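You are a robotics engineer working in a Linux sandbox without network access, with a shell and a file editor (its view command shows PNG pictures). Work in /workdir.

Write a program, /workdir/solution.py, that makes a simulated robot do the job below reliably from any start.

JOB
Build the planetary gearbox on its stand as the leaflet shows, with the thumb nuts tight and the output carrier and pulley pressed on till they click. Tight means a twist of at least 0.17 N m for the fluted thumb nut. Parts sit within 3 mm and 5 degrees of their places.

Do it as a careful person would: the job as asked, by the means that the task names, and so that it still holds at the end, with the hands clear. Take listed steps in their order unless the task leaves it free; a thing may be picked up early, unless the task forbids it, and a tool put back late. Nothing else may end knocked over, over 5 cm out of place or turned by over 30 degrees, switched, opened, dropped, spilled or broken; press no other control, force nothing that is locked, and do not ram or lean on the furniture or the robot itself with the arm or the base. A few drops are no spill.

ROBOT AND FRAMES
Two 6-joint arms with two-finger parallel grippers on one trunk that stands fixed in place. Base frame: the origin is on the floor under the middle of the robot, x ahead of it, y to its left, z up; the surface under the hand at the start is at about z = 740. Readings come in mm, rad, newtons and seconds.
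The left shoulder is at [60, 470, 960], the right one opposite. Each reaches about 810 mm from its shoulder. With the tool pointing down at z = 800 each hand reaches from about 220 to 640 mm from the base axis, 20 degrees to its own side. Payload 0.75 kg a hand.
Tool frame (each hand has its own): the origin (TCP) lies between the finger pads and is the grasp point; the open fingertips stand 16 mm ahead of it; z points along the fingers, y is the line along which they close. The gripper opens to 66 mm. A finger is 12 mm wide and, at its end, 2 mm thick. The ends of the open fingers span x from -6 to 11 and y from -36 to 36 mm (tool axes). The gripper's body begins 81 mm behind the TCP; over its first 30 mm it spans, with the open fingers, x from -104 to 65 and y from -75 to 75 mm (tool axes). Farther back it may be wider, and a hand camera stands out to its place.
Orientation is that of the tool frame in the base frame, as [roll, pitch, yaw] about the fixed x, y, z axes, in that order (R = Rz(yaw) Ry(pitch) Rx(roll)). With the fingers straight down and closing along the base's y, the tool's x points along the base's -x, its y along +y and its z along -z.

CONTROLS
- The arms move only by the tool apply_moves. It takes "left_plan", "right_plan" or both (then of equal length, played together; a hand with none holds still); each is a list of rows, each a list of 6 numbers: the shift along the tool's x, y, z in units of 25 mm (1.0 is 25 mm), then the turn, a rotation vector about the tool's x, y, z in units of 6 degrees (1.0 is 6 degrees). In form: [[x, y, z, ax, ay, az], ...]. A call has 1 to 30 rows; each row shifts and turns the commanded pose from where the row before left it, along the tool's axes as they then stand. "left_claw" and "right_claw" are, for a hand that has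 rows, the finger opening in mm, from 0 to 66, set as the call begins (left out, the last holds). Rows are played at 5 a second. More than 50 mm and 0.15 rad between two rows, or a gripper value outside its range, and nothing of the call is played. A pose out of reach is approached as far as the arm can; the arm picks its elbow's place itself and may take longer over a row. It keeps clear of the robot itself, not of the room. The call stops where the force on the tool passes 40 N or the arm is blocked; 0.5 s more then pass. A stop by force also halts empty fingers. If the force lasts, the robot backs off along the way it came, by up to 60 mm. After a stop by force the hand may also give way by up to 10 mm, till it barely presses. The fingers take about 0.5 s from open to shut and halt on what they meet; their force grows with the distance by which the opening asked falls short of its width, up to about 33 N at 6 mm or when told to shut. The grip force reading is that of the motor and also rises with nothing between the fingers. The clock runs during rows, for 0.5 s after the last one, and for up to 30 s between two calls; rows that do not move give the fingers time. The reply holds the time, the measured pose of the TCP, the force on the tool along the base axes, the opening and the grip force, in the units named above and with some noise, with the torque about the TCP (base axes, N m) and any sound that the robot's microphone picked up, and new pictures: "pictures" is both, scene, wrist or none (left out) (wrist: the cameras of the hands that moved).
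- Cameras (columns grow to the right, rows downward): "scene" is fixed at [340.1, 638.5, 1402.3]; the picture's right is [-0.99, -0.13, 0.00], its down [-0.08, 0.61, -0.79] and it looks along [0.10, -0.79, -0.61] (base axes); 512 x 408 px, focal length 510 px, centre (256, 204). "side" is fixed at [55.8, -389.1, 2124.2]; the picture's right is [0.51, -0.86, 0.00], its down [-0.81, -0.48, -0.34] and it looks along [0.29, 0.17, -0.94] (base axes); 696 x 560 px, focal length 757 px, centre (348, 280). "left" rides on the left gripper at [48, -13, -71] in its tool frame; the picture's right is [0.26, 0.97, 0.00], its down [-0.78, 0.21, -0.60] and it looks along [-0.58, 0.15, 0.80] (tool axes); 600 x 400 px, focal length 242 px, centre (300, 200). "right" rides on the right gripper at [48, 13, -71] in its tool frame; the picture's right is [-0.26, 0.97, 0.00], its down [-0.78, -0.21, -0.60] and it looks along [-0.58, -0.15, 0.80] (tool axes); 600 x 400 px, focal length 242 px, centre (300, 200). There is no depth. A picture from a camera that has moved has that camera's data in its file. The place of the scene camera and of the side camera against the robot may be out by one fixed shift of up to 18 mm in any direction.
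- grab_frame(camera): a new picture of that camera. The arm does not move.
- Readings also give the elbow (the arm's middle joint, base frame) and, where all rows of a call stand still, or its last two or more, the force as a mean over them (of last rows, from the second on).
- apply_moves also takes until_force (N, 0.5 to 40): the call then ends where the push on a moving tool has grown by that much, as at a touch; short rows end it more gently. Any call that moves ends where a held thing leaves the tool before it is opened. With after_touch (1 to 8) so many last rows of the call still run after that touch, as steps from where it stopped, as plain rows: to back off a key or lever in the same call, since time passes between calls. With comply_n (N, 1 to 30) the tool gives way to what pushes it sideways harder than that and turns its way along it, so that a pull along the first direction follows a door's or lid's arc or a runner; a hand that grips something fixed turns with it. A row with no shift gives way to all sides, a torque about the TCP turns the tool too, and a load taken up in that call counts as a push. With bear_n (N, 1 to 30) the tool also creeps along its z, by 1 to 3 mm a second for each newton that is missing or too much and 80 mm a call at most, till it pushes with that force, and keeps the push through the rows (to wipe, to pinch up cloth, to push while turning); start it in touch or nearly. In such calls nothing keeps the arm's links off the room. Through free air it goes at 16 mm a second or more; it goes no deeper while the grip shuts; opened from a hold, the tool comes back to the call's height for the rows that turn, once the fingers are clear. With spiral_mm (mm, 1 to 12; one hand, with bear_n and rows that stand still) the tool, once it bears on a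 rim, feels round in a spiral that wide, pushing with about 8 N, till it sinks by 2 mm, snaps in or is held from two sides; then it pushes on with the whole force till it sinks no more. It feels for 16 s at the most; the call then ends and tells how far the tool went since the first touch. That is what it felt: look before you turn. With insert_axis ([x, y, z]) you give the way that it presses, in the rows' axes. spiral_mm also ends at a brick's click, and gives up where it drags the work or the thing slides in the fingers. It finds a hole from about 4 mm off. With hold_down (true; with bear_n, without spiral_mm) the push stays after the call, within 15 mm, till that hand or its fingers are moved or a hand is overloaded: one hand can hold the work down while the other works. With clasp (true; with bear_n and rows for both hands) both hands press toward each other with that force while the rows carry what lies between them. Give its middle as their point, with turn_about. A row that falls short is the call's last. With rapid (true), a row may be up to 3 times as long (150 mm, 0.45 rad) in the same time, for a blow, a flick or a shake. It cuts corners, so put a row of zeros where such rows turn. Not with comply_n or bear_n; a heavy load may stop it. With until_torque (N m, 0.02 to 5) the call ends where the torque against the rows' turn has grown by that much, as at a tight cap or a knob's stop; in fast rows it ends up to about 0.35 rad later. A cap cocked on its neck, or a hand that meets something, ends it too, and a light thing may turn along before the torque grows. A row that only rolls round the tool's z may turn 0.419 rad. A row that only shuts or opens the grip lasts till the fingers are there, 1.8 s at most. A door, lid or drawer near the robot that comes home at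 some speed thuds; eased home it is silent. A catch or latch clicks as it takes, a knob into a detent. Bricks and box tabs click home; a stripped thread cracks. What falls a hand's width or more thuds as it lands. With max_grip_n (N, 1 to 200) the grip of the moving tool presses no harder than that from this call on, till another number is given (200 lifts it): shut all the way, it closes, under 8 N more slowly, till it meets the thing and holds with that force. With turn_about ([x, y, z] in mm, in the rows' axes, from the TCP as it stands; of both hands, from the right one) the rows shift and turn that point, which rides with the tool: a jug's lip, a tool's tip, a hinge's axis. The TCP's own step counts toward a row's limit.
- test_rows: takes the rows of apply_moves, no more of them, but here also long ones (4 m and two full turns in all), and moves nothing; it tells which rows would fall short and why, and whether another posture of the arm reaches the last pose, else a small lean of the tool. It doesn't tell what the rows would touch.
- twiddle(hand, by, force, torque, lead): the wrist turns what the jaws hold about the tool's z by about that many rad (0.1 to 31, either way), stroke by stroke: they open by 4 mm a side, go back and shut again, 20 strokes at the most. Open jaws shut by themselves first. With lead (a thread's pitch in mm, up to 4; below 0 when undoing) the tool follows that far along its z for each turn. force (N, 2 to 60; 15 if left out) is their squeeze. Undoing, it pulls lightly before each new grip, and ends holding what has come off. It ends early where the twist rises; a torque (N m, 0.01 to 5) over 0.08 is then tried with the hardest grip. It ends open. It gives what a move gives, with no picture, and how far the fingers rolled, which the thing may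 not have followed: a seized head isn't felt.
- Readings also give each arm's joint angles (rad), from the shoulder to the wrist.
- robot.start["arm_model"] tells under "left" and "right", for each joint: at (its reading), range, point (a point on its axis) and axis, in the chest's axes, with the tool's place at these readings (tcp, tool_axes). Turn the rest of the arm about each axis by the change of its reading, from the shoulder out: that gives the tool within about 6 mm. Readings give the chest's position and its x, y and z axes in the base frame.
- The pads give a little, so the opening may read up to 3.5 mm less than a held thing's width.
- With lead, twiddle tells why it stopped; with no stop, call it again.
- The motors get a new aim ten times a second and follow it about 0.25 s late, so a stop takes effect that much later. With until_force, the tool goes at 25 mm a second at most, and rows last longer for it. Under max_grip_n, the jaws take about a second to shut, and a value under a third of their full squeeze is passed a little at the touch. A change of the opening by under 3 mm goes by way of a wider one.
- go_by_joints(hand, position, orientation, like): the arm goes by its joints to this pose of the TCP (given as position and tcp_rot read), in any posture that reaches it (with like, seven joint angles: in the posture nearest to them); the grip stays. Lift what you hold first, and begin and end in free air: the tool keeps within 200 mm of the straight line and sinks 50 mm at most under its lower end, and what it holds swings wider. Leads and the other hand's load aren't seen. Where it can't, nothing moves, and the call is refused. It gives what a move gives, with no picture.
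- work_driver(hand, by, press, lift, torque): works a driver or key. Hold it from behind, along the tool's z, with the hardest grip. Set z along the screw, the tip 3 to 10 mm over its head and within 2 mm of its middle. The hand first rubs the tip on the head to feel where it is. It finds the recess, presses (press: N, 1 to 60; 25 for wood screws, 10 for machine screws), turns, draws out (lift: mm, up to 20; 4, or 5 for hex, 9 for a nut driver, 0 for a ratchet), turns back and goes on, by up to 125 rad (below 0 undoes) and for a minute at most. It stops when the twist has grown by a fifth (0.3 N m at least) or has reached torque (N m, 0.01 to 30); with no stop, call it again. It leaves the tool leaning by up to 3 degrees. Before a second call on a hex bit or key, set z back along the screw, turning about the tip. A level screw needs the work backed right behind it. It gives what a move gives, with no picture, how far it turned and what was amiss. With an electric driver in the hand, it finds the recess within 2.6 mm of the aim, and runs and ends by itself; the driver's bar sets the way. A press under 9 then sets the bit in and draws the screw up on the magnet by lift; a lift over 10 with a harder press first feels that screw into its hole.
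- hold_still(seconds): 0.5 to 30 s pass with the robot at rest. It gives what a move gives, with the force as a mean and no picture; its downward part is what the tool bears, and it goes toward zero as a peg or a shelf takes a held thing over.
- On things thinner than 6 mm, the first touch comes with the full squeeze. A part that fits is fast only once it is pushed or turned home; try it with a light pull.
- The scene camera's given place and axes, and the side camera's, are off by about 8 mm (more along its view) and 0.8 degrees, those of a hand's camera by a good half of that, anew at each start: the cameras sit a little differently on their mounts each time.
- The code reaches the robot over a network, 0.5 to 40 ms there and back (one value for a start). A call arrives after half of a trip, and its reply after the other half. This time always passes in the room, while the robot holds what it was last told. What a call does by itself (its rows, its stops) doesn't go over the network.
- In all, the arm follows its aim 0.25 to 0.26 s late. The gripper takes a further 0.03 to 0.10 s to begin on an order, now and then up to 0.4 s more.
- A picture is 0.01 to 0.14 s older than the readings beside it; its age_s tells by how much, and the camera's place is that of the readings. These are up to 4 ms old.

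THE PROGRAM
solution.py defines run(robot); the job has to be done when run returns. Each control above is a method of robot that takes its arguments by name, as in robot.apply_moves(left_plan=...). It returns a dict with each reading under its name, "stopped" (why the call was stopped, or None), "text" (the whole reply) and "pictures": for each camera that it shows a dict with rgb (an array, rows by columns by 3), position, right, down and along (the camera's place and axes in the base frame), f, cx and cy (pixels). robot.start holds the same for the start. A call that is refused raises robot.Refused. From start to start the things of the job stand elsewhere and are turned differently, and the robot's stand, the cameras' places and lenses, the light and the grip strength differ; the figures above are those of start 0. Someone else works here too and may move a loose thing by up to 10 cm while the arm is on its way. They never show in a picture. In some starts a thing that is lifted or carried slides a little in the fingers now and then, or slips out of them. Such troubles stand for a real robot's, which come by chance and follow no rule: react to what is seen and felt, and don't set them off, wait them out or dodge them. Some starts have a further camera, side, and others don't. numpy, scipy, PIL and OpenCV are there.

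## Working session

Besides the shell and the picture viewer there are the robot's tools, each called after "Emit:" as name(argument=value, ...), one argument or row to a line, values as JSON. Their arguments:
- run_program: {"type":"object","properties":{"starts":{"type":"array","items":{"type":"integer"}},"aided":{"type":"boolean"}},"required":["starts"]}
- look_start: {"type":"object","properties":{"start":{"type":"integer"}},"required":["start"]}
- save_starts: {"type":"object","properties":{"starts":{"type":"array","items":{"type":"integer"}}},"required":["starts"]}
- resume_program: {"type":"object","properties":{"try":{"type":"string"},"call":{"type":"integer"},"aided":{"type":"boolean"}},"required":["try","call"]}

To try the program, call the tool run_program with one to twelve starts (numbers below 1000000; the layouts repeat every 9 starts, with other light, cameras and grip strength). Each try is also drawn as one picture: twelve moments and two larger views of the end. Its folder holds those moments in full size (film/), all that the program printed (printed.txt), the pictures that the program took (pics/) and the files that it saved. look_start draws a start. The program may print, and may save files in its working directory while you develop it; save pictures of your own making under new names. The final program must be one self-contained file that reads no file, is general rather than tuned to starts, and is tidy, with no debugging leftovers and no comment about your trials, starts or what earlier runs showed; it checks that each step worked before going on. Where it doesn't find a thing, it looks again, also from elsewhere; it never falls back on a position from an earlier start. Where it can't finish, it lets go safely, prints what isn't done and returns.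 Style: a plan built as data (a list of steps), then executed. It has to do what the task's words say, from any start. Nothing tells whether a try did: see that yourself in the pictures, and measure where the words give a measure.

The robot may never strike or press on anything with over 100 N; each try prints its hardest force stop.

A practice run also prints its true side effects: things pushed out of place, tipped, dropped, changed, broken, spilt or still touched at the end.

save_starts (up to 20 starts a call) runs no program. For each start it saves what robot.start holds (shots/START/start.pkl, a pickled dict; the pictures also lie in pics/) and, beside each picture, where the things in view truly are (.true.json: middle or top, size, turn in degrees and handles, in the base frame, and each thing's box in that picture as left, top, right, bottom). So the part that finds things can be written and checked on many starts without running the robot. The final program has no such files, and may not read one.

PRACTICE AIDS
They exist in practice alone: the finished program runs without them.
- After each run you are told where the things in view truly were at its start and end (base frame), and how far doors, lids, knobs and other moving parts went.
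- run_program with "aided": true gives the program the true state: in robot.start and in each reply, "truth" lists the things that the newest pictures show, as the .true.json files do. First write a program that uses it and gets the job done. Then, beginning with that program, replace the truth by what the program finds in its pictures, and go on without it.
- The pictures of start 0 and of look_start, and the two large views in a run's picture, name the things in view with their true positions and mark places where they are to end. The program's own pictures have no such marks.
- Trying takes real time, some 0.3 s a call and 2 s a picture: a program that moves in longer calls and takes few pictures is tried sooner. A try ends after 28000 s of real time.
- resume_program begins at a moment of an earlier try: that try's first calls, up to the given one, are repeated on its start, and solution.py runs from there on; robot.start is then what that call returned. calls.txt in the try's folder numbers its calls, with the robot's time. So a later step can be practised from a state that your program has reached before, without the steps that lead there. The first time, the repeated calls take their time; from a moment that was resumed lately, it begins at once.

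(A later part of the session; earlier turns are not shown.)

```bash
cd /workdir && cat src/60_map* src/65_finding* src/67_locating*
```

```text
# ---------------------------------------------------------------- the map: one Kalman filter over both arms and all things

SHAPES = make_shapes()
PICTURE_NOISE = variances(0.3, 0.3, 0.3, 0.0015, 0.0015, 0.0015)
NEW_FOUND = variances(60, 60, 0.05, 0.001, 0.001, 0.5)
GOOD_SHARE = 0.62                       # of a camera's usual share


def fit_noise(view, shape, T):
    """How far a fit may be out for all its edges. Bright parts look a little larger, and so nearer, than they are."""
    depth = np.r_[carry(inv(T), view.pose[:3, 3]) * 0.3 / shape.radius, 0, 0, 0]
    return variances(0.08, 0.08, 0.15, 0.003, 0.003, 0.002) + np.outer(depth, depth)


class Thing:
    def __init__(self, kind, pose, slot):
        self.kind, self.shape, self.slot = kind, SHAPES[kind], slot
        self.pose = pose                # in the world, or in the tool frame of its holder
        self.holder, self.built_in = None, kind == "stand"

    @property
    def world(self):
        return self.pose if self.holder is None else self.holder.tool() @ self.pose

    @property
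    def loose(self):
        return self.holder is None and not self.built_in

    @property
    def place(self):
        return self.world[:3, 3]

    @property
    def middle(self):
        return carry(self.world, self.shape.middle)

    @property
    def standing(self):
        """Whether it stands on the table, the right way up."""
        return self.holder is None and tilt_of(self.pose) < rad(5) and abs(self.place[2] - TABLE) < 3


class Map:
    def __init__(self, arms):
        size = len(Arm.SPREAD)
        self.arms, self.things, self.jitter = arms, [], np.zeros(6)
        self.slots = {arm.side: slice(6 + k * size, 6 + (k + 1) * size) for k, arm in enumerate(arms)}
        self.cov = variances(*np.ones(6), *np.tile(Arm.SPREAD, len(arms)))

    def all(self, kind):
        return [thing for thing in self.things if thing.kind == kind]

    def add(self, kind, pose, cov):
        size = len(self.cov)
        self.cov = np.pad(self.cov, (0, 6))
        self.things.append(Thing(kind, pose, slice(size, size + 6)))
        self.loosen(self.things[-1].slot, cov)
        return self.things[-1]

    def loosen(self, slot, cov):
        self.cov[slot], self.cov[:, slot] = 0, 0
        self.cov[slot, slot] = cov

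    def put(self, thing, pose, cov, holder=None):
        thing.pose, thing.holder = pose, holder
        self.loosen(thing.slot, cov)

    def doubt_everything(self):
        """Keeps the estimates as first guesses only, so that pictures can be weighed anew."""
        for slot in self.slots.values():
            self.loosen(slot, variances(*Arm.SPREAD))
        for thing in self.things:
            self.loosen(thing.slot, NEW_FOUND)

    def shake(self, thing, cov):
        self.cov[thing.slot, thing.slot] += cov

    def camera(self, view, errors=None):
        return view.arm.tool(view.q, errors) @ from_twist(self.jitter) @ view.arm.eye(errors)

    def begin(self, view):
        """Turns to a new picture."""
        self.jitter = np.zeros(6)
        self.loosen(slice(0, 6), PICTURE_NOISE)
        view.pose, errors = self.camera(view), view.arm.errors
        view.slopes = np.zeros((6, self.slots[self.arms[-1].side].stop))
        view.slopes[:, :6] = adjoint(inv(view.arm.eye()))
        view.slopes[:, self.slots[view.arm.side]] = np.stack(
            [to_twist(inv(view.pose) @ self.camera(view, errors + d)) for d in 1e-5 * np.eye(len(errors))], 1) / 1e-5

    def pose_in(self, view, thing):
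        return view.pose @ inv(view.arm.eye()) @ thing.pose if thing.holder is view.arm else thing.world

    def in_the_way(self, view, T, shape, but=None):
        """The things that may hide some of a shape at T."""
        eye, found = view.pose[:3, 3], []
        ray = T[:3, 3] - eye
        for other in self.things:
            pose = self.pose_in(view, other)
            middle = carry(pose, [0, 0, other.shape.top / 2]) - eye
            nearest = ray * np.clip(middle @ ray / (ray @ ray), 0, 1)
            if other is not but and norm(middle - nearest) < shape.radius + other.shape.radius + other.shape.top / 2:
                found.append((other.shape, pose))
        return found

    def in_view(self, view, thing):
        local = carry(inv(view.pose) @ self.pose_in(view, thing), [0, 0, thing.shape.top / 2])
        return 20 < local[2] < 330 and view.inside(view.pixels(local), -0.5 * view.f * thing.shape.radius / local[2])

    def doubt(self, view, T):
        """How unsure the camera's pose is, as a covariance of motions in the frame T."""
        H = adjoint(inv(T) @ view.pose) @ view.slopes
        return H @ self.cov[:H.shape[1], :H.shape[1]] @ H.T

    def has_shifted(self, view, thing, wide):
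        """Whether the thing fits the picture better at some way from where it was. If so, it is put there."""
        self.begin(view)
        T = self.pose_in(view, thing)
        cov = self.cov[thing.slot, thing.slot] + fit_noise(view, thing.shape, T)
        others = self.in_the_way(view, T, thing.shape, thing)
        stayed = match(view, thing.shape, T, cov, others, farthest=3)
        if stayed is not None and stayed.share > 0.9 * view.arm.usual_share and stayed.surprise < 3:
            return False
        spread = np.sqrt(np.diag(wide))
        guesses = yaw_guesses(thing.shape, 2 * spread[5]) + [way * spread * np.eye(6)[k] for k in (3, 4) for way in (-1.3, 1.3)]
        if thing.holder is not None and (stayed is None or stayed.share < GOOD_SHARE * view.arm.usual_share):
            swings = [turned_about(TIP, rot_y(angle)) for angle in rad(np.arange(-90, 91, 10))]
            guesses += [to_twist(inv(thing.pose) @ swing @ thing.pose) for swing in swings]
        moved = match(view, thing.shape, T, wide, others, guesses)
        say("shifted?", stayed and F([stayed.share, stayed.surprise], 2), moved and F(moved.share, 2) + " " + F(moved.twist[:3]) + " " + F(deg(moved.twist[3:])))  # dev
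        to_beat = 0 if stayed is None else stayed.share * (1.2 if stayed.surprise < 3 else 1)
        if moved is None or moved.share < max(GOOD_SHARE * view.arm.usual_share, to_beat):
            return False
        self.put(thing, thing.pose @ from_twist(moved.twist), wide / 9, thing.holder)
        return True

    def sight(self, view, thing, near=False):
        """Looks for the thing where it is expected, and learns from it. Returns the Fit, with .good set."""
        T = self.pose_in(view, thing)
        H = np.zeros((6, len(self.cov)))
        H[:, :view.slopes.shape[1]] = -adjoint(inv(T) @ view.pose) @ view.slopes
        if thing.holder is view.arm:
            H[:, :self.slots[view.arm.side].stop - 6] = 0
        H[:, thing.slot] = np.eye(6)
        S = H @ self.cov @ H.T + fit_noise(view, thing.shape, T)
        guesses = yaw_guesses(thing.shape, 0 if near else 2 * np.sqrt(S[5, 5]))
        fit = match(view, thing.shape, T, S, self.in_the_way(view, T, thing.shape, thing), guesses, 4 if near else 45)
        if fit is None:
            return None
        fit.good = fit.share > GOOD_SHARE * view.arm.usual_share and fit.count > 20 and fit.surprise < 6
        if fit.good:
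            view.arm.usual_share += 0.03 * (fit.share - view.arm.usual_share)
            gain = self.cov @ H.T @ np.linalg.inv(S)
            self.cov = self.cov - gain @ (S - np.linalg.inv(np.linalg.inv(S) + fit.information)) @ gain.T
            self.cov = (self.cov + self.cov.T) / 2
            change = gain @ fit.twist
            self.jitter = self.jitter + change[:6]
            for arm in self.arms:
                arm.errors = arm.errors + change[self.slots[arm.side]]
            for other in self.things:
                other.pose = other.pose @ from_twist(change[other.slot])
            view.pose = self.camera(view)
        return fit


# ---------------------------------------------------------------- finding things by colour and outline

# Log ratios of red to green and of green to blue, less those of the table.
COLOURS = {"table": (0, 0), "grey": (-0.11, -0.27), "blue": (-0.42, -0.7), "green": (-0.5, 0.15),
           "orange": (0.38, 0.22), "amber": (0.58, 0.75), "red": (0.62, -0.14), "yellow": (0.05, 0.46)}
FAMILIES = [("grey",), ("blue",), ("green",), ("orange", "amber", "red"), ("yellow",)]
COLOUR_OF = {"ring": "blue", "bridge": "green", "planet": "orange", "collar": "red", "sun": "yellow"}
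TELLTALES = {"nut": (("yellow", "orange"), 0.008), "collar": (("red",), 0.15)}      # colours, and their least share
COUNTS = {kind: {"planet": 4, "nut": 3}.get(kind, 1) for kind in SHAPES}


def codes_of(names):
    return [list(COLOURS).index(name) for name in names]


def family_of(kind):
    return next(family for family in FAMILIES if COLOUR_OF.get(kind, "grey") in family)


def disc_kernel(radius):
    return cv2.getStructuringElement(cv2.MORPH_ELLIPSE, (2 * radius + 1,) * 2)


def filled(mask):
    """The mask with its cracks closed and its holes filled."""
    mask = cv2.morphologyEx(mask.astype(np.uint8), cv2.MORPH_CLOSE, disc_kernel(2))
    return cv2.drawContours(mask, cv2.findContours(mask, cv2.RETR_EXTERNAL, cv2.CHAIN_APPROX_SIMPLE)[0], -1, 1, cv2.FILLED)


class Ground:
    """A picture laid out on the table's plane, as a grid of colour codes: 0 for the table, -1 where unseen."""
    STEP, CELLS = 1.25, 480

    def __init__(self, view):
        self.eye = view.pose[:3, 3]
        self.corner = self.eye[:2] - self.STEP * self.CELLS / 2
        points = self.points(np.moveaxis(np.indices((self.CELLS,) * 2), 0, -1))
        coarse = points[1::3, 1::3]
        seen = view.clear(coarse.reshape(-1, 3)).reshape(coarse.shape[:2]) & (norm(coarse - self.eye) < 1.65 * (self.eye[2] - TABLE))
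        seen = cv2.erode(np.kron(seen, np.ones((3, 3), np.uint8)), disc_kernel(3)) > 0
        logs = np.log(cv2.GaussianBlur(view.sample(view.rgb, view.project(points)).astype(np.float32), (0, 0), 0.8) + 4)
        tint, self.light = -np.diff(logs, axis=-1), logs.mean(-1)
        self.codes = np.full(seen.shape, -1)
        if seen.sum() < 500:
            return
        usual = np.median(tint[seen], axis=0)
        plain = (seen & (norm(tint - usual) < 0.1)).astype(np.float32)
        weight = cv2.blur(plain, (61, 61))[..., None]
        tint -= (cv2.blur(tint * plain[..., None], (61, 61)) + 0.02 * usual) / (weight + 0.02)
        self.codes[seen] = norm(tint[seen][:, None] - np.array(list(COLOURS.values()))).argmin(1)
        self.codes[seen & (self.codes == 0) & (self.light < np.median(self.light[seen]) - 0.9)] = 1

    def points(self, cells):
        xy = self.corner + self.STEP * np.asarray(cells, float)
        return np.concatenate([xy, np.full(xy.shape[:-1] + (1,), TABLE)], -1)

    def cells(self, points):
        """The cells that these points hide. Those beyond the grid fall on its border."""
        xy = self.eye[:2] + (points[..., :2] - self.eye[:2]) * (self.eye[2] - TABLE) / np.maximum(self.eye[2] - points[..., 2:], 10)
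        return tuple(np.moveaxis(np.clip(np.round((xy - self.corner) / self.STEP).astype(int), 0, self.CELLS - 1), -1, 0))

    def heights(self, shape, T):
        """For each cell, the height at which the line of sight meets a shape at T, or 0."""
        points, heights = carry(T, shape.cloud[::2]), np.zeros(self.codes.shape, np.float32)
        np.maximum.at(heights, self.cells(points), points[:, 2])
        return cv2.morphologyEx(heights, cv2.MORPH_CLOSE, disc_kernel(2))

    def cover(self, shape, T):
        """The cells that a shape at T hides, with those that show through it."""
        mask = np.zeros(self.codes.shape, np.uint8)
        mask[self.cells(carry(T, shape.cloud[::2]))] = 1
        return np.pad(filled(mask[1:-1, 1:-1]), 1) > 0

    def evidence(self, kind, things):
        """For each cell: 1 if it has this kind's colour and nothing known explains that, -1 if it has another colour
        that is explained. Also the height under which the cell tells nothing."""
        heights = [self.heights(thing.shape, thing.world) for thing in things]
        roof, explained = np.max(heights, 0), self.codes == 0
        for thing, own in zip(things, heights):
            showing, alike = (own > 0) & (own == roof), np.isin(self.codes, codes_of(family_of(thing.kind)))
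            if (showing & alike).any() and thing.kind not in COLOUR_OF:
                alike &= abs(self.light - np.median(self.light[showing & alike])) < 0.45
            explained |= alike & (cv2.dilate(showing.astype(np.uint8), disc_kernel(1)) > 0)
        new = cv2.morphologyEx((~explained).astype(np.uint8), cv2.MORPH_OPEN, np.ones((3, 3)))
        return np.where(np.isin(self.codes, codes_of(family_of(kind))), new, new - 1.0), np.where(self.codes < 0, np.inf, roof)

    def gone(self, thing, covered):
        """Whether a thing that wasn't made out is really away: its place is bare, or in plain sight."""
        cover = self.cover(thing.shape, thing.world)
        codes = self.codes[cover & ~covered]
        seen, steep = (codes >= 0).sum(), norm(thing.place[:2] - self.eye[:2]) < 0.6 * (self.eye[2] - TABLE)
        return seen > 0.9 * cover.sum() and steep or seen > 0.4 * cover.sum() and (codes == 0).sum() > 0.7 * seen

    def chart(self, clutter, known, loose):
        """Enters what this picture shows of bare table (0) and of unknown things (1) in the terrain's grid.
        What was unknown where a loose part now stands becomes unseen (-1)."""
        marks = cv2.morphologyEx(((self.codes > 0) & ~known).astype(np.uint8), cv2.MORPH_OPEN, disc_kernel(3)) + np.uint8(1)
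        marks[(self.codes < 0) | known] = 0
        marks[loose] = 3
        offset = self.corner - Terrain.CORNER
        marks = cv2.warpAffine(marks, np.array([[self.STEP, 0, offset[1]], [0, self.STEP, offset[0]]]), clutter.shape[::-1],
                               flags=cv2.INTER_NEAREST)
        clutter[:] = np.choose(marks, [clutter, 0, 1, -abs(clutter)])

    def blobs(self, known):
        """The patches of one colour outside the known cells, largest first, each with its family of colours."""
        found = []
        for family in FAMILIES:
            mask = cv2.morphologyEx(filled(np.isin(self.codes, codes_of(family)) & ~known), cv2.MORPH_OPEN, disc_kernel(2))
            count, labels, stats, _ = cv2.connectedComponentsWithStats(mask)
            found += [(stats[k, 4], family, labels == k) for k in range(1, count) if 60 < stats[k, 4] < 22000]
        return [blob[1:] for blob in sorted(found, key=lambda blob: -blob[0])]

    def may_be(self, shape, blob):
        return 0.4 < blob.sum() * self.STEP ** 2 / (0.36 * len(shape.relief)) < 4.5

    def overlap(self, blob, cover):
        cover = cover & (self.codes >= 0)
        return (blob & cover).sum() / max((blob | cover).sum(), 1)

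    def lay(self, shape, blob, stance_):
        """The shape's pose, in this stance and at each of some yaws, that centres its cover on the blob."""
        middle = self.points(np.argwhere(blob).mean(0))
        yaws = np.arange(0, shape.period - 0.01, min(rad(15), shape.period / 3)) if shape.period else [0.0]
        for yaw in yaws:
            T = upright(*middle, yaw) @ stance_
            for _ in range(2):
                cells = np.argwhere(self.cover(shape, T))
                if len(cells):
                    T = shifted(T, 0.9 * (middle - self.points(cells.mean(0))))
            yield self.overlap(blob, self.cover(shape, T)), T


def recognise(world, view, ground, blob, kinds):
    """The kind and pose of the part that fills a blob, or None."""
    best_score, best = 0, None
    grown = [cv2.dilate(blob.astype(np.uint8), disc_kernel(r)) > 0 for r in (4, 10)]
    around_it = ground.codes[grown[1] & ~grown[0]]
    if (around_it == 0).sum() < 0.35 * (around_it >= 0).sum():
        return None
    for kind in kinds:
        shape, (names, least) = SHAPES[kind], TELLTALES.get(kind, ((), 0))
        if np.isin(ground.codes[blob], codes_of(names)).mean() < least:
            continue
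        if not ground.may_be(shape, blob):
            continue
        for overlap, T in sorted(ground.lay(shape, blob, np.eye(4)), key=lambda laid: -laid[0])[:4]:
            if overlap < 0.45:
                break
            doubt = variances(3, 3, 0.05, 0.001, 0.001, 0.12) + world.doubt(view, T)
            fit = match(view, shape, T, doubt, world.in_the_way(view, T, shape), yaw_guesses(shape, 0.12), 8)
            if fit is not None and fit.share > 0.78 * view.arm.usual_share and fit.count > 25:
                overlap = ground.overlap(blob, ground.cover(shape, fit.pose))
                if overlap > 0.55 and fit.share + 0.5 * overlap > best_score:
                    best_score, best = fit.share + 0.5 * overlap, (kind, upright(*fit.pose[:2, 3], TABLE, yaw_of(fit.pose)))
    return best


# ---------------------------------------------------------------- finding a part that may lie any way up

def directions(count):
    """Turns that point the z axis in so many directions, evenly spread, from straight up to straight down."""
    return [rot_z(2.39996 * k) @ rot_y(np.arccos(z)) for k, z in enumerate(np.linspace(1, -1, count))]


Guess = namedtuple("Guess", "score share pose")
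NO_GUESS = Guess(-1.0, 0.0, None)


class Locator:
    """Works out from several pictures how a part lies near a spot. Colours give the likely poses, and edges decide."""
    CELL, COUNTS = 2.0, (120, 120, 90)

    def __init__(self, world, views, kind, spot):
        self.world, self.views, self.kind, self.shape = world, views, kind, SHAPES[kind]
        self.random, self.small = np.random.default_rng(0), self.shape.radius < 20
        self.probes = self.random.permutation(self.shape.cloud)[:160] - self.shape.middle
        self.corner = np.r_[np.asarray(spot) - self.CELL * self.COUNTS[0] / 2, TABLE - 9]
        points = (self.corner + self.CELL * np.moveaxis(np.indices(self.COUNTS), 0, -1)).astype(np.float32)
        total, count = np.zeros(self.COUNTS), np.ones(self.COUNTS)
        for view in views:
            ground = Ground(view)
            (evidence, roof), cells = ground.evidence(kind, world.things), ground.cells(points)
            in_sight = points[..., 2] > roof[cells] - 2
            total, count = total + evidence[cells] * in_sight, count + in_sight
        taken = points[..., 2] < TABLE
        for thing in world.things:
            if norm(thing.place[:2] - spot) < 220:
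                taken |= thing.shape.solid(carry(inv(thing.world), points))
        self.likely = total / count
        self.room = self.CELL * np.where(taken, 0.5 - distance_transform_edt(taken), distance_transform_edt(~taken) - 0.5)
        self.smooth = gaussian_filter(np.where(taken, -1.5, self.likely), 0.7).astype(np.float32)

    def cells(self, points):
        cells = np.clip(((points - self.corner) / self.CELL + 0.5).astype(np.int32), 0, np.array(self.COUNTS) - 1)
        return cells[..., 0], cells[..., 1], cells[..., 2]

    def peaks(self, within):
        """Where there is a lump of the right colour and about the right size that something could bear."""
        size = norm(self.probes).mean() / self.CELL
        lumps = np.maximum(self.likely, 0) * (self.room > 0)
        lumps = gaussian_filter(lumps, 0.45 * size) - gaussian_filter(lumps, (1.1 * size, 1.1 * size, 0.45 * size))
        lumps[(self.room < 0) | (self.room > 1.2 * self.shape.radius)] = 0
        peaks = np.argwhere((lumps == maximum_filter(lumps, int(2.5 * size))) & (lumps > 0.04))
        peaks = [peak for peak in peaks if norm(peak[:2] - np.array(self.COUNTS[:2]) / 2) * self.CELL < within]
        return [self.corner + self.CELL * peak for peak in sorted(peaks, key=lambda peak: -lumps[tuple(peak)])[:3]]

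    def colour_scores(self, middles, turns):
        return self.smooth[self.cells(middles[:, None] + self.probes @ turns.transpose(0, 2, 1))].mean(1)

    def colour_score(self, T):
        return self.colour_scores(carry(T, self.shape.middle)[None], T[None, :3, :3])[0]

    def climb(self, peak):
        """Poses near a peak that suit the colours, by many random walks uphill. Colours don't tell how a small part is turned."""
        turns = np.array(directions(130)) if self.small else Rotation.random(3000, self.random).as_matrix()
        middles = peak + self.random.normal(size=(len(turns), 3)) * self.shape.radius / 6
        scores = self.colour_scores(middles, turns)
        for stride in np.geomspace(4, 0.7, 140):
            steps = stride * self.random.normal(size=(2, len(scores), 3))
            tried = middles + 0.7 * steps[0], Rotation.from_rotvec(steps[1] * (not self.small) / self.shape.radius).as_matrix() @ turns
            new = self.colour_scores(*tried)
            better = new > scores
            middles[better], turns[better], scores[better] = tried[0][better], tried[1][better], new[better]
            keep = np.argsort(-scores)[:max(int(0.985 * len(scores)), 600)]
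            middles, turns, scores = middles[keep], turns[keep], scores[keep]
        poses = [frame(middle - R @ self.shape.middle, R) for middle, R in zip(middles, turns)]
        return poses if self.small else self.distinct(poses, 120)

    def distinct(self, poses, count):
        """The first so many of the poses that differ by more than an edge fit can make up for."""
        kept, marks = [], np.zeros((0, 8))
        for T in poses:
            spin = self.shape.turns * yaw_of(frame(axes=turn_between(T[:3, 2], UP) @ T[:3, :3]))
            mark = np.r_[carry(T, self.shape.middle) / 6, T[:3, 2] / 0.25, np.cos(spin), np.sin(spin)]
            if len(kept) < count and norm(marks - mark).min(initial=9) > 1:
                kept, marks = kept + [T], np.vstack([marks, mark])
        return kept

    def sights(self, T, limit):
        found = [(view, *visible_edges(view, self.shape, T, self.world.in_the_way(view, T, self.shape), limit))
                 for view in self.views]
        return [sight for sight in found if len(sight[1]) > 20]

    def rough_score(self, T):
        return 0.3 * self.colour_score(T) + sum(best_shift(*sight, 3)[1] for sight in self.sights(T, 120)) / len(self.views)

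    def refine(self, T):
        """The pose near T that suits the edges best. It scores less if it hangs in the air or cuts into something."""
        middle = frame(self.shape.middle)
        for blurs in ((3.5, 2.5, 1.8), (1.8, 1.2), (1.2, 0.9, 0.7)):
            sights = self.sights(T, 300)
            if len(sights) < 2:
                return NO_GUESS._replace(pose=T)
            fit = Fit(sights, T @ middle, variances(3, 3, 3, 0.2, 0.2, 0.2), blurs=blurs)
            T = fit.pose @ inv(middle)
        rest = self.shape.rested(T)
        stable = norm(carry(rest, self.shape.middle) - fit.pose[:3, 3]) < 3 and angle_between(rest[2, :3], self.shape.face_up(T)[2, :3]) < rad(9)
        room = map_coordinates(self.room, (carry(T, self.shape.cloud) - self.corner).T / self.CELL, order=1, mode="nearest").min()
        score = fit.share * (fit.count / 700) ** 0.25 + 0.3 * self.colour_score(T)
        return Guess(score + (0.05 if stable else -0.03 * max(abs(room) - 1.5, 0)), fit.share, rest if stable else T)

    def variants(self, T):
        """The pose turned over onto each side, and as it would come to rest on the table."""
        middle = frame(self.shape.middle)
        turns = [rot_z(a) @ rot_y(b) for a in rad([0, 90, 180, 270]) for b in rad([90, 180])] + [np.eye(3)]
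        poses = [T @ middle @ frame(axes=R) @ inv(middle) for R in turns]
        return poses + [self.shape.rested(P) for P in poses if P[2, 3] < TABLE + 2 * self.shape.radius]

    def best_of(self, poses, count):
        spins = np.arange(0, self.shape.period - 0.01, 0.27) if self.small and self.shape.turns else [0.0]
        poses = sorted((T @ upright(0, 0, 0, spin) for T in poses for spin in spins), key=lambda T: -self.rough_score(T))
        return [self.refine(T) for T in poses[:count]]

    def locate(self, within, hints=()):
        """The best Guess within so many mm of the spot."""
        guesses = [self.refine(T) for T in hints]
        for peak in self.peaks(within):
            guesses += self.best_of(self.climb(peak), 30)
        for _ in range(2):
            guesses.sort(key=lambda guess: -guess.score)
            guesses += self.best_of([P for T in self.distinct([guess.pose for guess in guesses], 2) for P in self.variants(T)], 15)
        self.guesses = guesses  # dev
        return max(guesses, key=lambda guess: guess.score, default=NO_GUESS)
```

```bash
cd /workdir && cat src/70_planner* src/80_scout*
```

```text
# ---------------------------------------------------------------- choosing arm, grip and stance

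HEADINGS = rad(np.arange(0, 360, 5))
LEANS = rad([30, 34, 38, 42, 46, 50])
RELEASE = 5.0                           # by so much the fingers open to let go
BACKED_OUT = frame(-22 * UP)            # and so they leave a part that has been turned over


def pinches(kind, heading):
    """Where the tips may pinch a part, for a heading in the part's frame."""
    height = FITTING[kind].pinch
    if kind == "ring":
        return [rot_z(heading) @ [3.0, side * 39.4, height] for side in (1, -1)]
    if kind == "carrier":
        behind = np.pi / 2 * (np.floor(heading / (np.pi / 2) + 0.01) + np.array([2, 3]))
        return [rot_z(a) @ [PIN_CIRCLE, 0, height] for a in behind]
    return [height * UP]


class Terrain:
    """The height of the things on the table, widened by several margins."""
    CORNER, SIZE, MARGINS = np.array([230, -750]), (770, 1300), (0, 1, 2, 3, 4, 6, 8)

    def __init__(self, points, clutter):
        """Clutter (1, where 0 is bare table) is taken to rise from its edge as steeply as a leaning card."""
        depth = cv2.distanceTransform((clutter != 0).astype(np.uint8), cv2.DIST_L2, 3)
        heights = np.where(clutter == 1, TABLE + np.minimum(18 + 1.6 * depth, 250), TABLE - 2).astype(np.float32)
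        heights[0] = TABLE - 2
        np.maximum.at(heights, self.cells(points), points[:, 2])
        self.grown = [cv2.dilate(heights, disc_kernel(m)) for m in self.MARGINS]

    def cells(self, points):
        return tuple(np.clip(np.round(points[:, :2] - self.CORNER).astype(int), 0, np.array(self.SIZE) - 1).T)

    def overlaps(self, T, gap):
        """How deep the gripper at T is in the things, for each margin."""
        skin = gripper_skin(gap)
        points = carry(T, skin)
        low, cells = points[:, 2] - berth(skin), self.cells(points)
        return [(heights[cells] - low).max() for heights in self.grown]

    def clearance(self, T, gap):
        """How far the gripper at T could move sideways before it met something; if negative, how deep it is in it."""
        overlaps = self.overlaps(T, gap)
        return max((m for m, overlap in zip(self.MARGINS, overlaps) if overlap < 0), default=-overlaps[0])


def at_cruise(T):
    return shifted(T, UP * (CRUISE - carry(T, TIP)[2]))


def overlooking(T, radius):
    """The pose at cruising height from which the camera sees a thing at T's tip, just ahead of the fingers."""
    tip, heading, lean = stance(T)
    back = (CRUISE - tip[2]) * np.tan(lean - rad(29)) + min(radius, 25)
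    return shifted(at_cruise(T), rot_z(heading) @ [-back, 0, 0])


def rating(arm, T, gaps, terrain, leeway=0.0, askew=rad(100)):
    """How good a tool pose is, and the best of these openings: its clearance, less something for an awkward posture."""
    spare = np.minimum(to_spare(arm.solve(T)), to_spare(arm.solve(at_cruise(T))))
    tip, heading, _ = stance(T)
    skew = abs(wrap(heading - arm.bearing(tip)))
    if spare.min() < -leeway or skew > askew:
        return -np.inf, gaps[0]
    awkward = np.maximum(0, 1 - spare / [0.1, 0.1, 0.45, 0.2, 0.25, 0.2]) ** 2 @ [2, 2, 5, 2, 4, 2] + 0.6 * skew
    room, gap = max((terrain.clearance(T, gap), -gap) for gap in gaps)
    return (4 * np.sign(room) * np.sqrt(abs(room)) - awkward if room > -50 * leeway else -np.inf), -gap


# How to take a part: the tool's pose in the part's frame, the opening to come with, and the part's width
# along the line that will lie between the fingers.
Way = namedtuple("Way", "score arm hold gap width line")
NO_WAY = Way(-np.inf, None, None, 0, 0, None)


class Ways:
    """The ways in which a kind of part can be held, each with a score for setting it on its seat so."""

    def __init__(self, arms, kind, seat, terrain):
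        self.kind, self.width, self.terrain, self.holds = kind, FITTING[kind].width, terrain, []
        classes = max(1, round(SHAPES[kind].period / HEADINGS[1]) * (kind != "nut"))
        for arm in arms:
            for lean in LEANS:
                for points in zip(*(pinches(kind, heading) for heading in HEADINGS)):
                    holds = [leaning(point, heading, lean) for point, heading in zip(points, HEADINGS)]
                    puts = np.array([self.rate(arm, shifted(seat, -UP) @ hold, [RELEASE], terrain)[0] for hold in holds])
                    worst = np.minimum(puts, np.maximum(np.minimum(np.roll(puts, 1), np.roll(puts, -1)), -4))
                    puts = np.resize(((puts + worst) / 2).reshape(-1, classes).max(0), len(holds))
                    self.holds += [(arm, hold, put, 3 * abs(lean - rad(36))) for hold, put in zip(holds, puts)]
        self.attainable = max(put + 3 - steepness for _, _, put, steepness in self.holds)

    def rate(self, arm, T, spares, terrain):
        """A rating with the fingers so much wider than the part. The shoulder can't bear the motor far out."""
        score, gap = rating(arm, T, [min(self.width + spare, OPEN) for spare in spares], terrain)
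        reach = norm((carry(T, -HAND * UP) - arm.shoulder)[:2])
        return score - (self.kind == "motor") * max(reach - 550, 0) / 3, gap

    def best(self, pose, terrain, direct=True):
        """The best Way to take the part from this pose: to its seat if direct, else just to lift it."""
        ways = [NO_WAY]
        for arm, hold, put, steepness in self.holds:
            if put > -np.inf or not direct:
                take, gap = self.rate(arm, pose @ hold, (17, 12, 8), terrain)
                scores = (take, put if direct else take)
                ways.append(Way(min(scores) + 0.3 * max(scores) - steepness, arm, hold, gap, self.width, hold[:3, 1]))
        return max(ways, key=lambda way: way.score)


# All the places where a part can be pinched: so many of them on a circle, its radius and height,
# the lines along which the fingers may close there, and the part's width.
ROUND = [rot_z(angle)[:, 0] for angle in rad(np.arange(0, 180, 15))]
RADIAL, TANGENT, AXIAL, SQUARE, DIAGONAL = ROUND[:1], ROUND[6:7], [UP], ROUND[::6], ROUND[3::6]
GEAR_GRIPS = [(1, 0, 14.5, ROUND, 14.6), (1, 0, 5, ROUND, 27), (6, 5.5, 9.3, AXIAL, 18.6), (12, 11, 4.9, AXIAL, 9.8)]
GRIPS = {"motor": [(1, 0, 47, ROUND, 4.8), (1, 0, 56, ROUND, 4.8), (1, 0, 19, SQUARE, 42.2), (1, 0, 30, SQUARE, 42.2),
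                   (8, 16, 18.9, AXIAL, 37.8)],
         "ring": [(24, 39.4, 16.5, RADIAL, 9.4), (3, 51, 6, TANGENT, 16), (3, 51, 15, TANGENT, 16), (12, 39, 10.4, AXIAL, 20.9)],
         "carrier": [(4, PIN_CIRCLE, 13, ROUND, 6.8), (4, PIN_CIRCLE, 24, ROUND, 6.8), (1, 0, 2.5, DIAGONAL, 49.2),
                     (8, 16, 2.5, AXIAL, 4.9)],
         "sun": GEAR_GRIPS,
         "planet": GEAR_GRIPS,
         "output": [(1, 0, 18, ROUND, 9.9), (1, 0, 32, ROUND, 9.9), (1, 0, 44, ROUND, 9.9), (1, 0, 3.5, DIAGONAL, 49.2),
                    (8, 17, 3.5, AXIAL, 6.9)],
         "bridge": [(1, 0, 30, ROUND, 35.6), (3, STUD_CIRCLE, 7, ROUND, 15.6), (3, STUD_CIRCLE, 19, ROUND, 15.6),
                    (3, 32, 22.8, TANGENT, 16), (3, 32, 22.8, AXIAL, 6)],
         "nut": [(1, 0, 9, ROUND, 23), (6, 5, 7.3, AXIAL, 14.7)],
         "bearing": [(1, 0, 3.9, ROUND, 25.5), (8, 8, 3.9, AXIAL, 7.8)],
         "collar": [(1, 0, 3.6, ROUND, 16.8), (8, 5, 3.6, AXIAL, 7.3)],
         "pulley": [(1, 0, 9, ROUND, 28), (8, 6, 7.9, AXIAL, 15.8)]}


class Righting:
    """The ways to take a part however it lies, and to set it down nearer to upright."""
    LEANS = rad([-70, -58, -50, -42, -28, -12, 0, 14, 28, 40, 48, 57, 70])
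    ASKEW = rad([(0, 0), (18, 0), (18, 20), (18, -20)])

    def __init__(self, arms, kind):
        self.arms, self.shape, self.outlines = arms, SHAPES[kind], {}
        self.grips = [(R @ [radius, 0, height], R @ line, width) for count, radius, height, lines, width in GRIPS[kind]
                      for R in map(rot_z, np.arange(count) * 2 * np.pi / count) for line in lines]
        spread = np.array([R[:, 2] for R in directions(700)])
        self.downs = np.vstack([spread, unit(np.unique(self.shape.topple(spread).round(2), axis=0))])
        rests, self.depths = self.shape.topple(self.downs), self.shape.depth(self.downs)
        tilts = np.arccos(np.clip(abs(rests[:, 2]) if self.shape.reversible else -rests[:, 2], -1, 1))
        worst = np.where(self.downs @ self.downs.T > np.cos(rad(9)), tilts, 0).max(1)
        self.drawbacks = (0.6 * tilts + 0.4 * worst) / rad(25) + angle_between(self.downs, rests) / rad(30)

    def costs(self, hold, width):
        """Of setting the part down with each direction downward. The gripper must come from above and clear the table."""
        if width not in self.outlines:
            skin = gripper_skin(width + RELEASE)
            self.outlines[width] = skin[ConvexHull(skin.round(1)).vertices]
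        skin, (_, across, along) = self.outlines[width], (self.downs @ hold[:3, :3]).T
        reach = (self.downs @ (carry(hold, skin) - self.shape.middle).T + berth(skin)).max(1)
        return np.where((reach < self.depths + 1) & (along > 0.3), self.drawbacks + 2.5 * abs(across), np.inf)

    def settings(self, hold, width):
        """The best few costs and poses, about the origin, in which to set a held part down and lift the hand off it."""
        costs, spot, found = self.costs(hold, width), Terrain.CORNER + 300, []
        while costs.min() < np.inf and len(found) < 8:
            k = costs.argmin()
            R = turn_between(self.downs[k], unit(1e-6 - UP))
            pose = frame(UP * (TABLE + self.depths[k]) - R @ self.shape.middle, R)
            there = upright(*spot, 0) @ pose
            itself = Terrain(carry(there, self.shape.cloud), np.zeros(Terrain.SIZE))
            room = itself.clearance(there @ hold @ BACKED_OUT, width + RELEASE)
            found.append((costs[k] + np.clip(-room, 0, 8), pose))
            costs[self.downs @ self.downs[k] > np.cos(rad(12))] = np.inf
        return found

    def holds(self, pose):
        """Holds from above, each with the best score that it can get. The fingers turn a part that lies a little askew."""
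        for (point, line, width), side, (slant, swivel) in product(self.grips, (1, -1), self.ASKEW):
            x, y, z = -side * pose[:3, :3] @ line
            slope = np.arcsin(np.clip(z, -1, 1))
            eased = np.clip(slope, -slant, slant)
            if abs(slope - eased) > rad(50) or slant and not swivel and abs(slope) < rad(4) or swivel and self.shape.radius > 20:
                continue
            heading, tip = np.arctan2(-x, y) + swivel, carry(pose, point)
            roll = turned_about(tip, cv2.Rodrigues(rot_z(heading) @ [slope - eased, 0, 0])[0])
            drawback = np.hypot(eased, swivel) / rad(18) + norm(np.cross(point - self.shape.middle, line)) / 40
            fingers = both_fingers(FINGER_SKIN, width + 3)
            for lean in self.LEANS:
                hold = inv(pose) @ roll @ leaning(tip, heading, lean) @ frame(1.5 * UP)
                held = turned_about(point, turn_between(hold[:3, 1], side * line)) @ hold
                if not self.shape.solid(carry(held, fingers)).any():
                    yield Way(8 - min(self.costs(held, width).min(), 12) - drawback, None, hold, 0, width, side * line)

    def best(self, pose, terrain):
        """The best Way to take the part from this pose, so as to right it."""
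        best = NO_WAY
        for way, arm in product(sorted(self.holds(pose), key=lambda way: -way.score), self.arms):
            if way.score <= best.score:
                break
            gaps = [min(way.width + spare, OPEN) for spare in (17, 12, 8, 5)]
            score, gap = rating(arm, pose @ way.hold, gaps, terrain, 0.035, askew=np.pi)
            score = way.score + min(score - 8, 0)
            if score > best.score:
                best = way._replace(score=score, arm=arm, gap=gap)
        return best


def choose_swing(arms, tip, gap, terrain):
    """The arm, the lean and the first and last heading of the widest clockwise stroke about an upright axis."""
    def runs(arm, lean):
        headings = arm.bearing(tip) + rad(np.arange(80, -80, -1.5))
        poses = [leaning(tip, heading, lean) for heading in headings]
        free = [rating(arm, T, [gap], terrain)[0] > -np.inf for T in poses]
        bounds = np.flatnonzero(np.diff(np.r_[0, free, 0])).reshape(-1, 2)
        return [(arm, lean, headings[a], headings[b - 1]) for a, b in bounds]

    swings = [run for arm in arms for lean in rad([38, 42, 46, 50]) for run in runs(arm, lean)]
    return max(swings, key=lambda swing: swing[2] - swing[3] - 0.2 * swing[1], default=None)


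# ---------------------------------------------------------------- looking about

VIEWPOINTS = [(x, y) for y in (-40, -180, -320, -460, 70, 210) for x in (290, 420, 550)]
PARKING = {"left": (330, 340), "right": (300, -420)}
STIRRED = variances(0.2, 0.2, 0.1, 0.002, 0.002, 0.04)
LOCATED = variances(2, 2, 2, 0.06, 0.06, 0.1)


class Unfinished(Exception):
    """The job can't go on."""


class Scout:
    """Keeps the map of the table up to date with the hands' cameras."""

    def __init__(self, robot):
        self.arms = [Arm(robot, side) for side in ("left", "right")]
        self.map, self.clutter = Map(self.arms), np.full(Terrain.SIZE, -1, np.int8)
        self.wanted, self.last_seen, self.view = ["stand"], {}, None
        self.fallen, self.suspects = {}, []     # likely poses of the parts that fell, and other spots where they may be

    @property
    def stand(self):
        return self.map.all("stand")[0]

    def missing(self):
        return [kind for kind in self.wanted if len(self.map.all(kind)) < COUNTS[kind]]

    def terrain(self, but=None):
        points = [carry(t.world, t.shape.relief if t.built_in else t.shape.cloud) for t in self.map.things if t is not but]
        return Terrain(np.vstack(points), self.clutter)

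    def stir(self, times=1):
        """Allows for the parts on the stand having been jogged."""
        for thing in self.map.things:
            if thing.built_in and thing is not self.stand:
                self.map.shake(thing, times * STIRRED)

    def photograph(self, arm):
        arm.rest(pictures="wrist")
        self.view = View(arm)
        if arm.mount is None:
            arm.mount, _ = find_mount(self.view)

    def look(self, arm, scan=False):
        """Takes a picture and learns from it. Returns the things that were made out in it."""
        self.photograph(arm)
        return self.study(self.view, scan)

    def study(self, view, scan=False, near=False):
        """A scan also forgets what has gone, and takes in what is new."""
        self.map.begin(view)
        things = sorted(self.map.things, key=lambda t: (not t.built_in, t.holder is None, -t.shape.radius))
        fits = {t: self.map.sight(view, t, near) for t in things if self.map.in_view(view, t)}
        seen = {t for t, fit in fits.items() if fit is not None and fit.good}
        say("look", view.arm.side, *(f"{t.kind[:3]}{'*' * bool(t.holder)}:{f.share:.2f}/{f.surprise:.1f}" for t, f in fits.items() if f), "jit", F(self.map.jitter[:3]))  # dev
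        if scan:
            self.scan(view, seen, [t for t in fits if t not in seen and t.loose])
        return seen

    def scan(self, view, seen, doubtful):
        ground = Ground(view)

        def covered(things, margin=2):
            cells = np.zeros(ground.codes.shape, bool)
            for t in things:
                cells |= ground.cover(t.shape, t.world)
            return cv2.dilate(cells.astype(np.uint8), disc_kernel(margin)) > 0

        for thing in doubtful:
            if ground.gone(thing, covered(t for t in self.map.things if t is not thing and (t in seen or t.holder))):
                self.forget(thing)
        for family, blob in ground.blobs(covered(self.map.things)) if self.missing() else ():
            kinds = [kind for kind in SHAPES if family_of(kind) == family]
            found = recognise(self.map, view, ground, blob, kinds) if set(kinds) & set(self.missing()) else None
            if found is None or found[0] in self.fallen or found[0] not in self.missing():
                spot = ground.points(np.argwhere(blob).mean(0))[:2]
                self.suspects += [(kind, spot) for kind in kinds if kind in self.fallen and ground.may_be(SHAPES[kind], blob)]
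            else:
                kind, pose = found
                for twin in self.map.all(kind):
                    if twin not in seen and twin.loose and norm(twin.place - pose[:3, 3]) < 28:
                        self.forget(twin)
                thing = self.map.add(kind, pose, NEW_FOUND)
                fit = self.map.sight(view, thing, near=True)
                say("found", kind, F(thing.place), F(deg(yaw_of(thing.pose))), fit and round(fit.share, 2))  # dev
                if fit is not None and fit.good:
                    seen.add(thing)
                else:
                    self.map.things.remove(thing)
        if not self.fallen:
            ground.chart(self.clutter, covered(self.map.things, 5), covered((t for t in seen if t.loose), 5))

    def forget(self, thing):
        say("forget", thing.kind, F(thing.place))  # dev
        self.map.things.remove(thing)
        self.last_seen[thing.kind] = thing.place[:2]

    def lose(self, thing, *likely):
        """Notes that a part may have fallen, and may now lie any way up. It may be at one of the likely poses."""
        thing.pose, thing.holder, thing.built_in = thing.world, None, False
        self.fallen[thing.kind] = [thing.pose, *likely]
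        if thing in self.map.things:
            self.forget(thing)

    def chart_bare(self, thing):
        """Notes that there is bare table under a thing."""
        x, y = (thing.place[:2] - Terrain.CORNER).astype(int)
        cv2.circle(self.clutter, (int(y), int(x)), int(thing.shape.radius) + 15, 0, cv2.FILLED)

    def free_spots(self, thing, terrain):
        """Some spots of bare table with room for the thing: near to it, and in good reach of both hands."""
        room = cv2.distanceTransform(((terrain.grown[0] < TABLE) & (self.clutter == 0)).astype(np.uint8), cv2.DIST_L2, 5)
        free, spots = 10 * np.argwhere(room[::10, ::10] > thing.shape.radius + 14) + Terrain.CORNER, []
        for near, count in ((thing.place[:2], 4), ((420, 0.4 * thing.place[1]), 9)):
            for spot in sorted(free, key=lambda spot: norm(spot - near)):
                if len(spots) < count and all(norm(spot - other) > 55 for other in spots):
                    spots.append(spot)
        return spots

    def over(self, arm, spot, side=0):
        """A good pose for the hand at cruising height over a spot, or None. Side 0 faces ahead, side 1 faces away."""
        tip = np.r_[spot, CRUISE]
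        headings = sorted(arm.bearing(tip) + rad(np.array([-42, -27, 27, 42])), key=abs, reverse=bool(side))
        poses = [leaning(tip, heading, rad(42)) for heading in headings]
        return next((T for T in poses if to_spare(arm.solve(T)).min() > 0.08), None)

    def go(self, arm, goal, **options):
        """Takes a hand to a pose at cruising height, with the other hand out of its way."""
        other = self.arms[arm is self.arms[0]]
        if norm(stance(other.tool())[0][:2] - PARKING[other.side]) > 40:
            other.travel(self.over(other, PARKING[other.side]))
        arm.travel(goal, **options)

    def search(self, done, promise):
        """Looks from the most promising viewpoint and the next, and then from their other side, till done."""
        for side in (0, 1):
            spots = list(VIEWPOINTS)
            while spots and not done():
                spots.sort(key=promise)
                spot = spots.pop()
                arm = self.arms[spot[1] < 30]
                pose = self.over(arm, spot, side)
                if pose is not None:
                    self.go(arm, pose, claw=OPEN)
                    self.look(arm, scan=True)
        return done()

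    def unseen(self, spot):
        """How much of the table ahead of a viewpoint has not been seen yet."""
        x, y = np.array(spot) - Terrain.CORNER
        return (self.clutter[x:x + 210, y - 110:y + 110] < 0).sum()

    def survey(self):
        """Finds the stand, learns from several pictures of it how each arm is bent, and then finds the parts."""
        if not self.search(lambda: not self.missing(), lambda spot: -norm(np.subtract(spot, (420, 0)))):
            raise Unfinished("the stand was not found")
        views = []
        for arm, way in zip(self.arms[::-1], (-1, 1)):
            for back, aside, side in ((150, 10, 0), (60, 60, 0), (60, 60, 1), (130, 90, 1)):
                pose = self.over(arm, self.stand.place[:2] + [-back, way * aside], side)
                if pose is not None:
                    self.go(arm, pose)
                    self.look(arm)
                    views.append(self.view)
        for _ in range(3):
            self.map.doubt_everything()
            for view in views:
                self.study(view, near=True)
            self.stand.pose = max((self.stand.pose @ upright(0, 0, 0, rad(turn)) for turn in (0, 90, 180, 270)),
                                  key=lambda T: agreement(views, self.stand.shape, T))
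        self.wanted, self.clutter[:] = list(COUNTS), -1
        for view in views:
            self.study(view, scan=True)
        self.search(lambda: not self.missing(), self.unseen)

    def vantages(self, points, heights, count):
        """Hands and poses, with the tips at one of these heights, that show some points well and from all sides."""
        middle, terrain, options = points.mean(0), self.terrain(), []
        around_it = [(t.shape, inv(t.world)) for t in self.map.things if norm(t.place - middle) < 160]
        for arm, height, turn, lean, back, aside in product(self.arms, heights, rad([-70, -35, 8, 35, 70]), rad([18, 32, 46]),
                                                            (-0.45, -0.1, 0.25, 0.6), (-0.6, 0, 0.6)):
            heading, scale = arm.bearing(middle) + turn, height + 95 - middle[2]
            T = leaning(np.r_[middle[:2], height] - scale * rot_z(heading) @ [back, aside, 0], heading, lean)
            way_up, local = carry(T, arm.eye()[:3, 3]) - middle, carry(inv(T @ arm.eye()), points)
            if unit(way_up)[2] > 0.7 and rating(arm, T, [OPEN], terrain)[0] > 9:
                shown = (abs(local[:, :2]) < [1.0, 0.7] * local[:, 2:]).all(1)
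                shown &= ~fingers_hide(carry(inv(T), points), arm.eye()[:3, 3], OPEN, margin=5)
                for shape, back_to in around_it:
                    shown &= ~shape.hides(carry(back_to, points), carry(back_to, middle + way_up))
                options.append((2 * shown.mean() - norm(way_up) / 150, unit(way_up), arm, T))
        chosen = []

        def worth(option):
            novelty = min([angle_between(option[1], other[1]) for other in chosen], default=0)
            return option[0] + 2 * min(novelty, 0.75) + 0.2 * any(option[2] is other[2] for other in chosen)

        while options and len(chosen) < count:
            chosen.append(max(options, key=worth))
        return sorted((option[2:] for option in chosen), key=lambda pair: (pair[0].side, stance(pair[1])[1]))

    def tour(self, points, heights, count):
        """Takes so many pictures of some points."""
        views = []
        for arm, T in self.vantages(points, heights, count):
            self.go(arm, at_cruise(T), claw=OPEN)
            if carry(T, TIP)[2] < CRUISE - 5:
                arm.line(T)
            self.look(arm, scan=True)
            views.append(self.view)
            say("VIEW", arm.side, F(carry(T, TIP), 0), F(deg(stance(T)[1:]), 0))  # dev
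            arm.rise()
        return views

    def examine(self, kind, spot, within):
        """Looks for a fallen part within so many mm of a spot, first from afar and then from close by.
        Returns the Guess and the pictures."""
        shape, hints = SHAPES[kind], [T for T in self.fallen[kind] if norm(T[:2, 3] - spot) < within]
        area = [np.r_[spot, TABLE + 0.4 * within] + rot_z(a) @ [0.6 * within, 0, 0] for a in range(6)]
        views = self.tour(np.array(area), [CRUISE], 3 + int(within / 40))
        guess = Locator(self.map, views, kind, spot).locate(within, hints)
        say("FAR", kind, F(spot, 0), self.told(kind, guess))  # dev
        if guess.score > 0.3:
            top = shape.heights(guess.pose)[1]
            close = self.tour(carry(guess.pose, shape.cloud[::len(shape.cloud) // 40]), np.minimum(top + np.array([22, 50, 85]), CRUISE), 3)
            views = views[::2] + close
            guess = Locator(self.map, views, kind, carry(guess.pose, shape.middle)[:2]).locate(shape.radius, [guess.pose])
            say("CLOSE", kind, self.told(kind, guess))  # dev
        return guess, views

    def hunt(self, kind):
        """Finds a fallen part: where it fell, or at one of the patches of its colour that nothing else explains."""
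        fell_at, tried, results = self.fallen[kind][0][:2, 3], [], []

        def found():
            while all(guess.score < 0.7 for guess, _ in results):
                spots = [spot for k, spot in self.suspects if k == kind and all(norm(spot - other) > 35 for other in tried)]
                if not spots or len(tried) > 7:
                    return False
                tried.append(min(spots, key=lambda spot: norm(spot - fell_at)))
                results.append(self.examine(kind, tried[-1], 30 + SHAPES[kind].radius / 2))
            return True

        self.suspects = []
        self.stir(times=9)
        if norm(fell_at - self.stand.place[:2]) < 110:
            results.append(self.examine(kind, self.stand.place[:2], 100))
        else:
            self.suspects.append((kind, fell_at))
        self.search(found, lambda spot: -norm(np.add(spot, (70, 0)) - fell_at))
        guess, views = max(results, key=lambda result: result[0].score, default=(NO_GUESS, []))
        if guess.score < 0.5:
            raise Unfinished(f"the {kind} was not found again")
        del self.fallen[kind]
        return self.enter(kind, guess.pose, views)

    def enter(self, kind, pose, views):
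        """Puts a part that has been located on the map."""
        thing = self.map.add(kind, SHAPES[kind].face_up(pose), LOCATED)
        if thing.standing:
            self.map.put(thing, upright(*thing.place[:2], TABLE, yaw_of(thing.pose)), np.minimum(LOCATED, NEW_FOUND))
        for view in views:
            self.study(view)
        say("ENTER", kind, self.told(kind, Guess(0, 0, thing.pose)))  # dev
        return thing

    def find(self, kind):
        """A part of this kind that has fallen, or else the loose one that lies nearest to the stand."""
        loose = lambda: [t for t in self.map.all(kind) if t.loose]
        last = self.last_seen.get(kind, self.stand.place[:2])
        if kind not in self.fallen and not self.search(loose, lambda spot: -norm(np.add(spot, (70, 0)) - last)):
            self.fallen[kind] = [upright(*last, TABLE)]
        if kind in self.fallen:
            return self.hunt(kind)
        return min(loose(), key=lambda t: (t.standing, norm(t.place - self.stand.place)))
```

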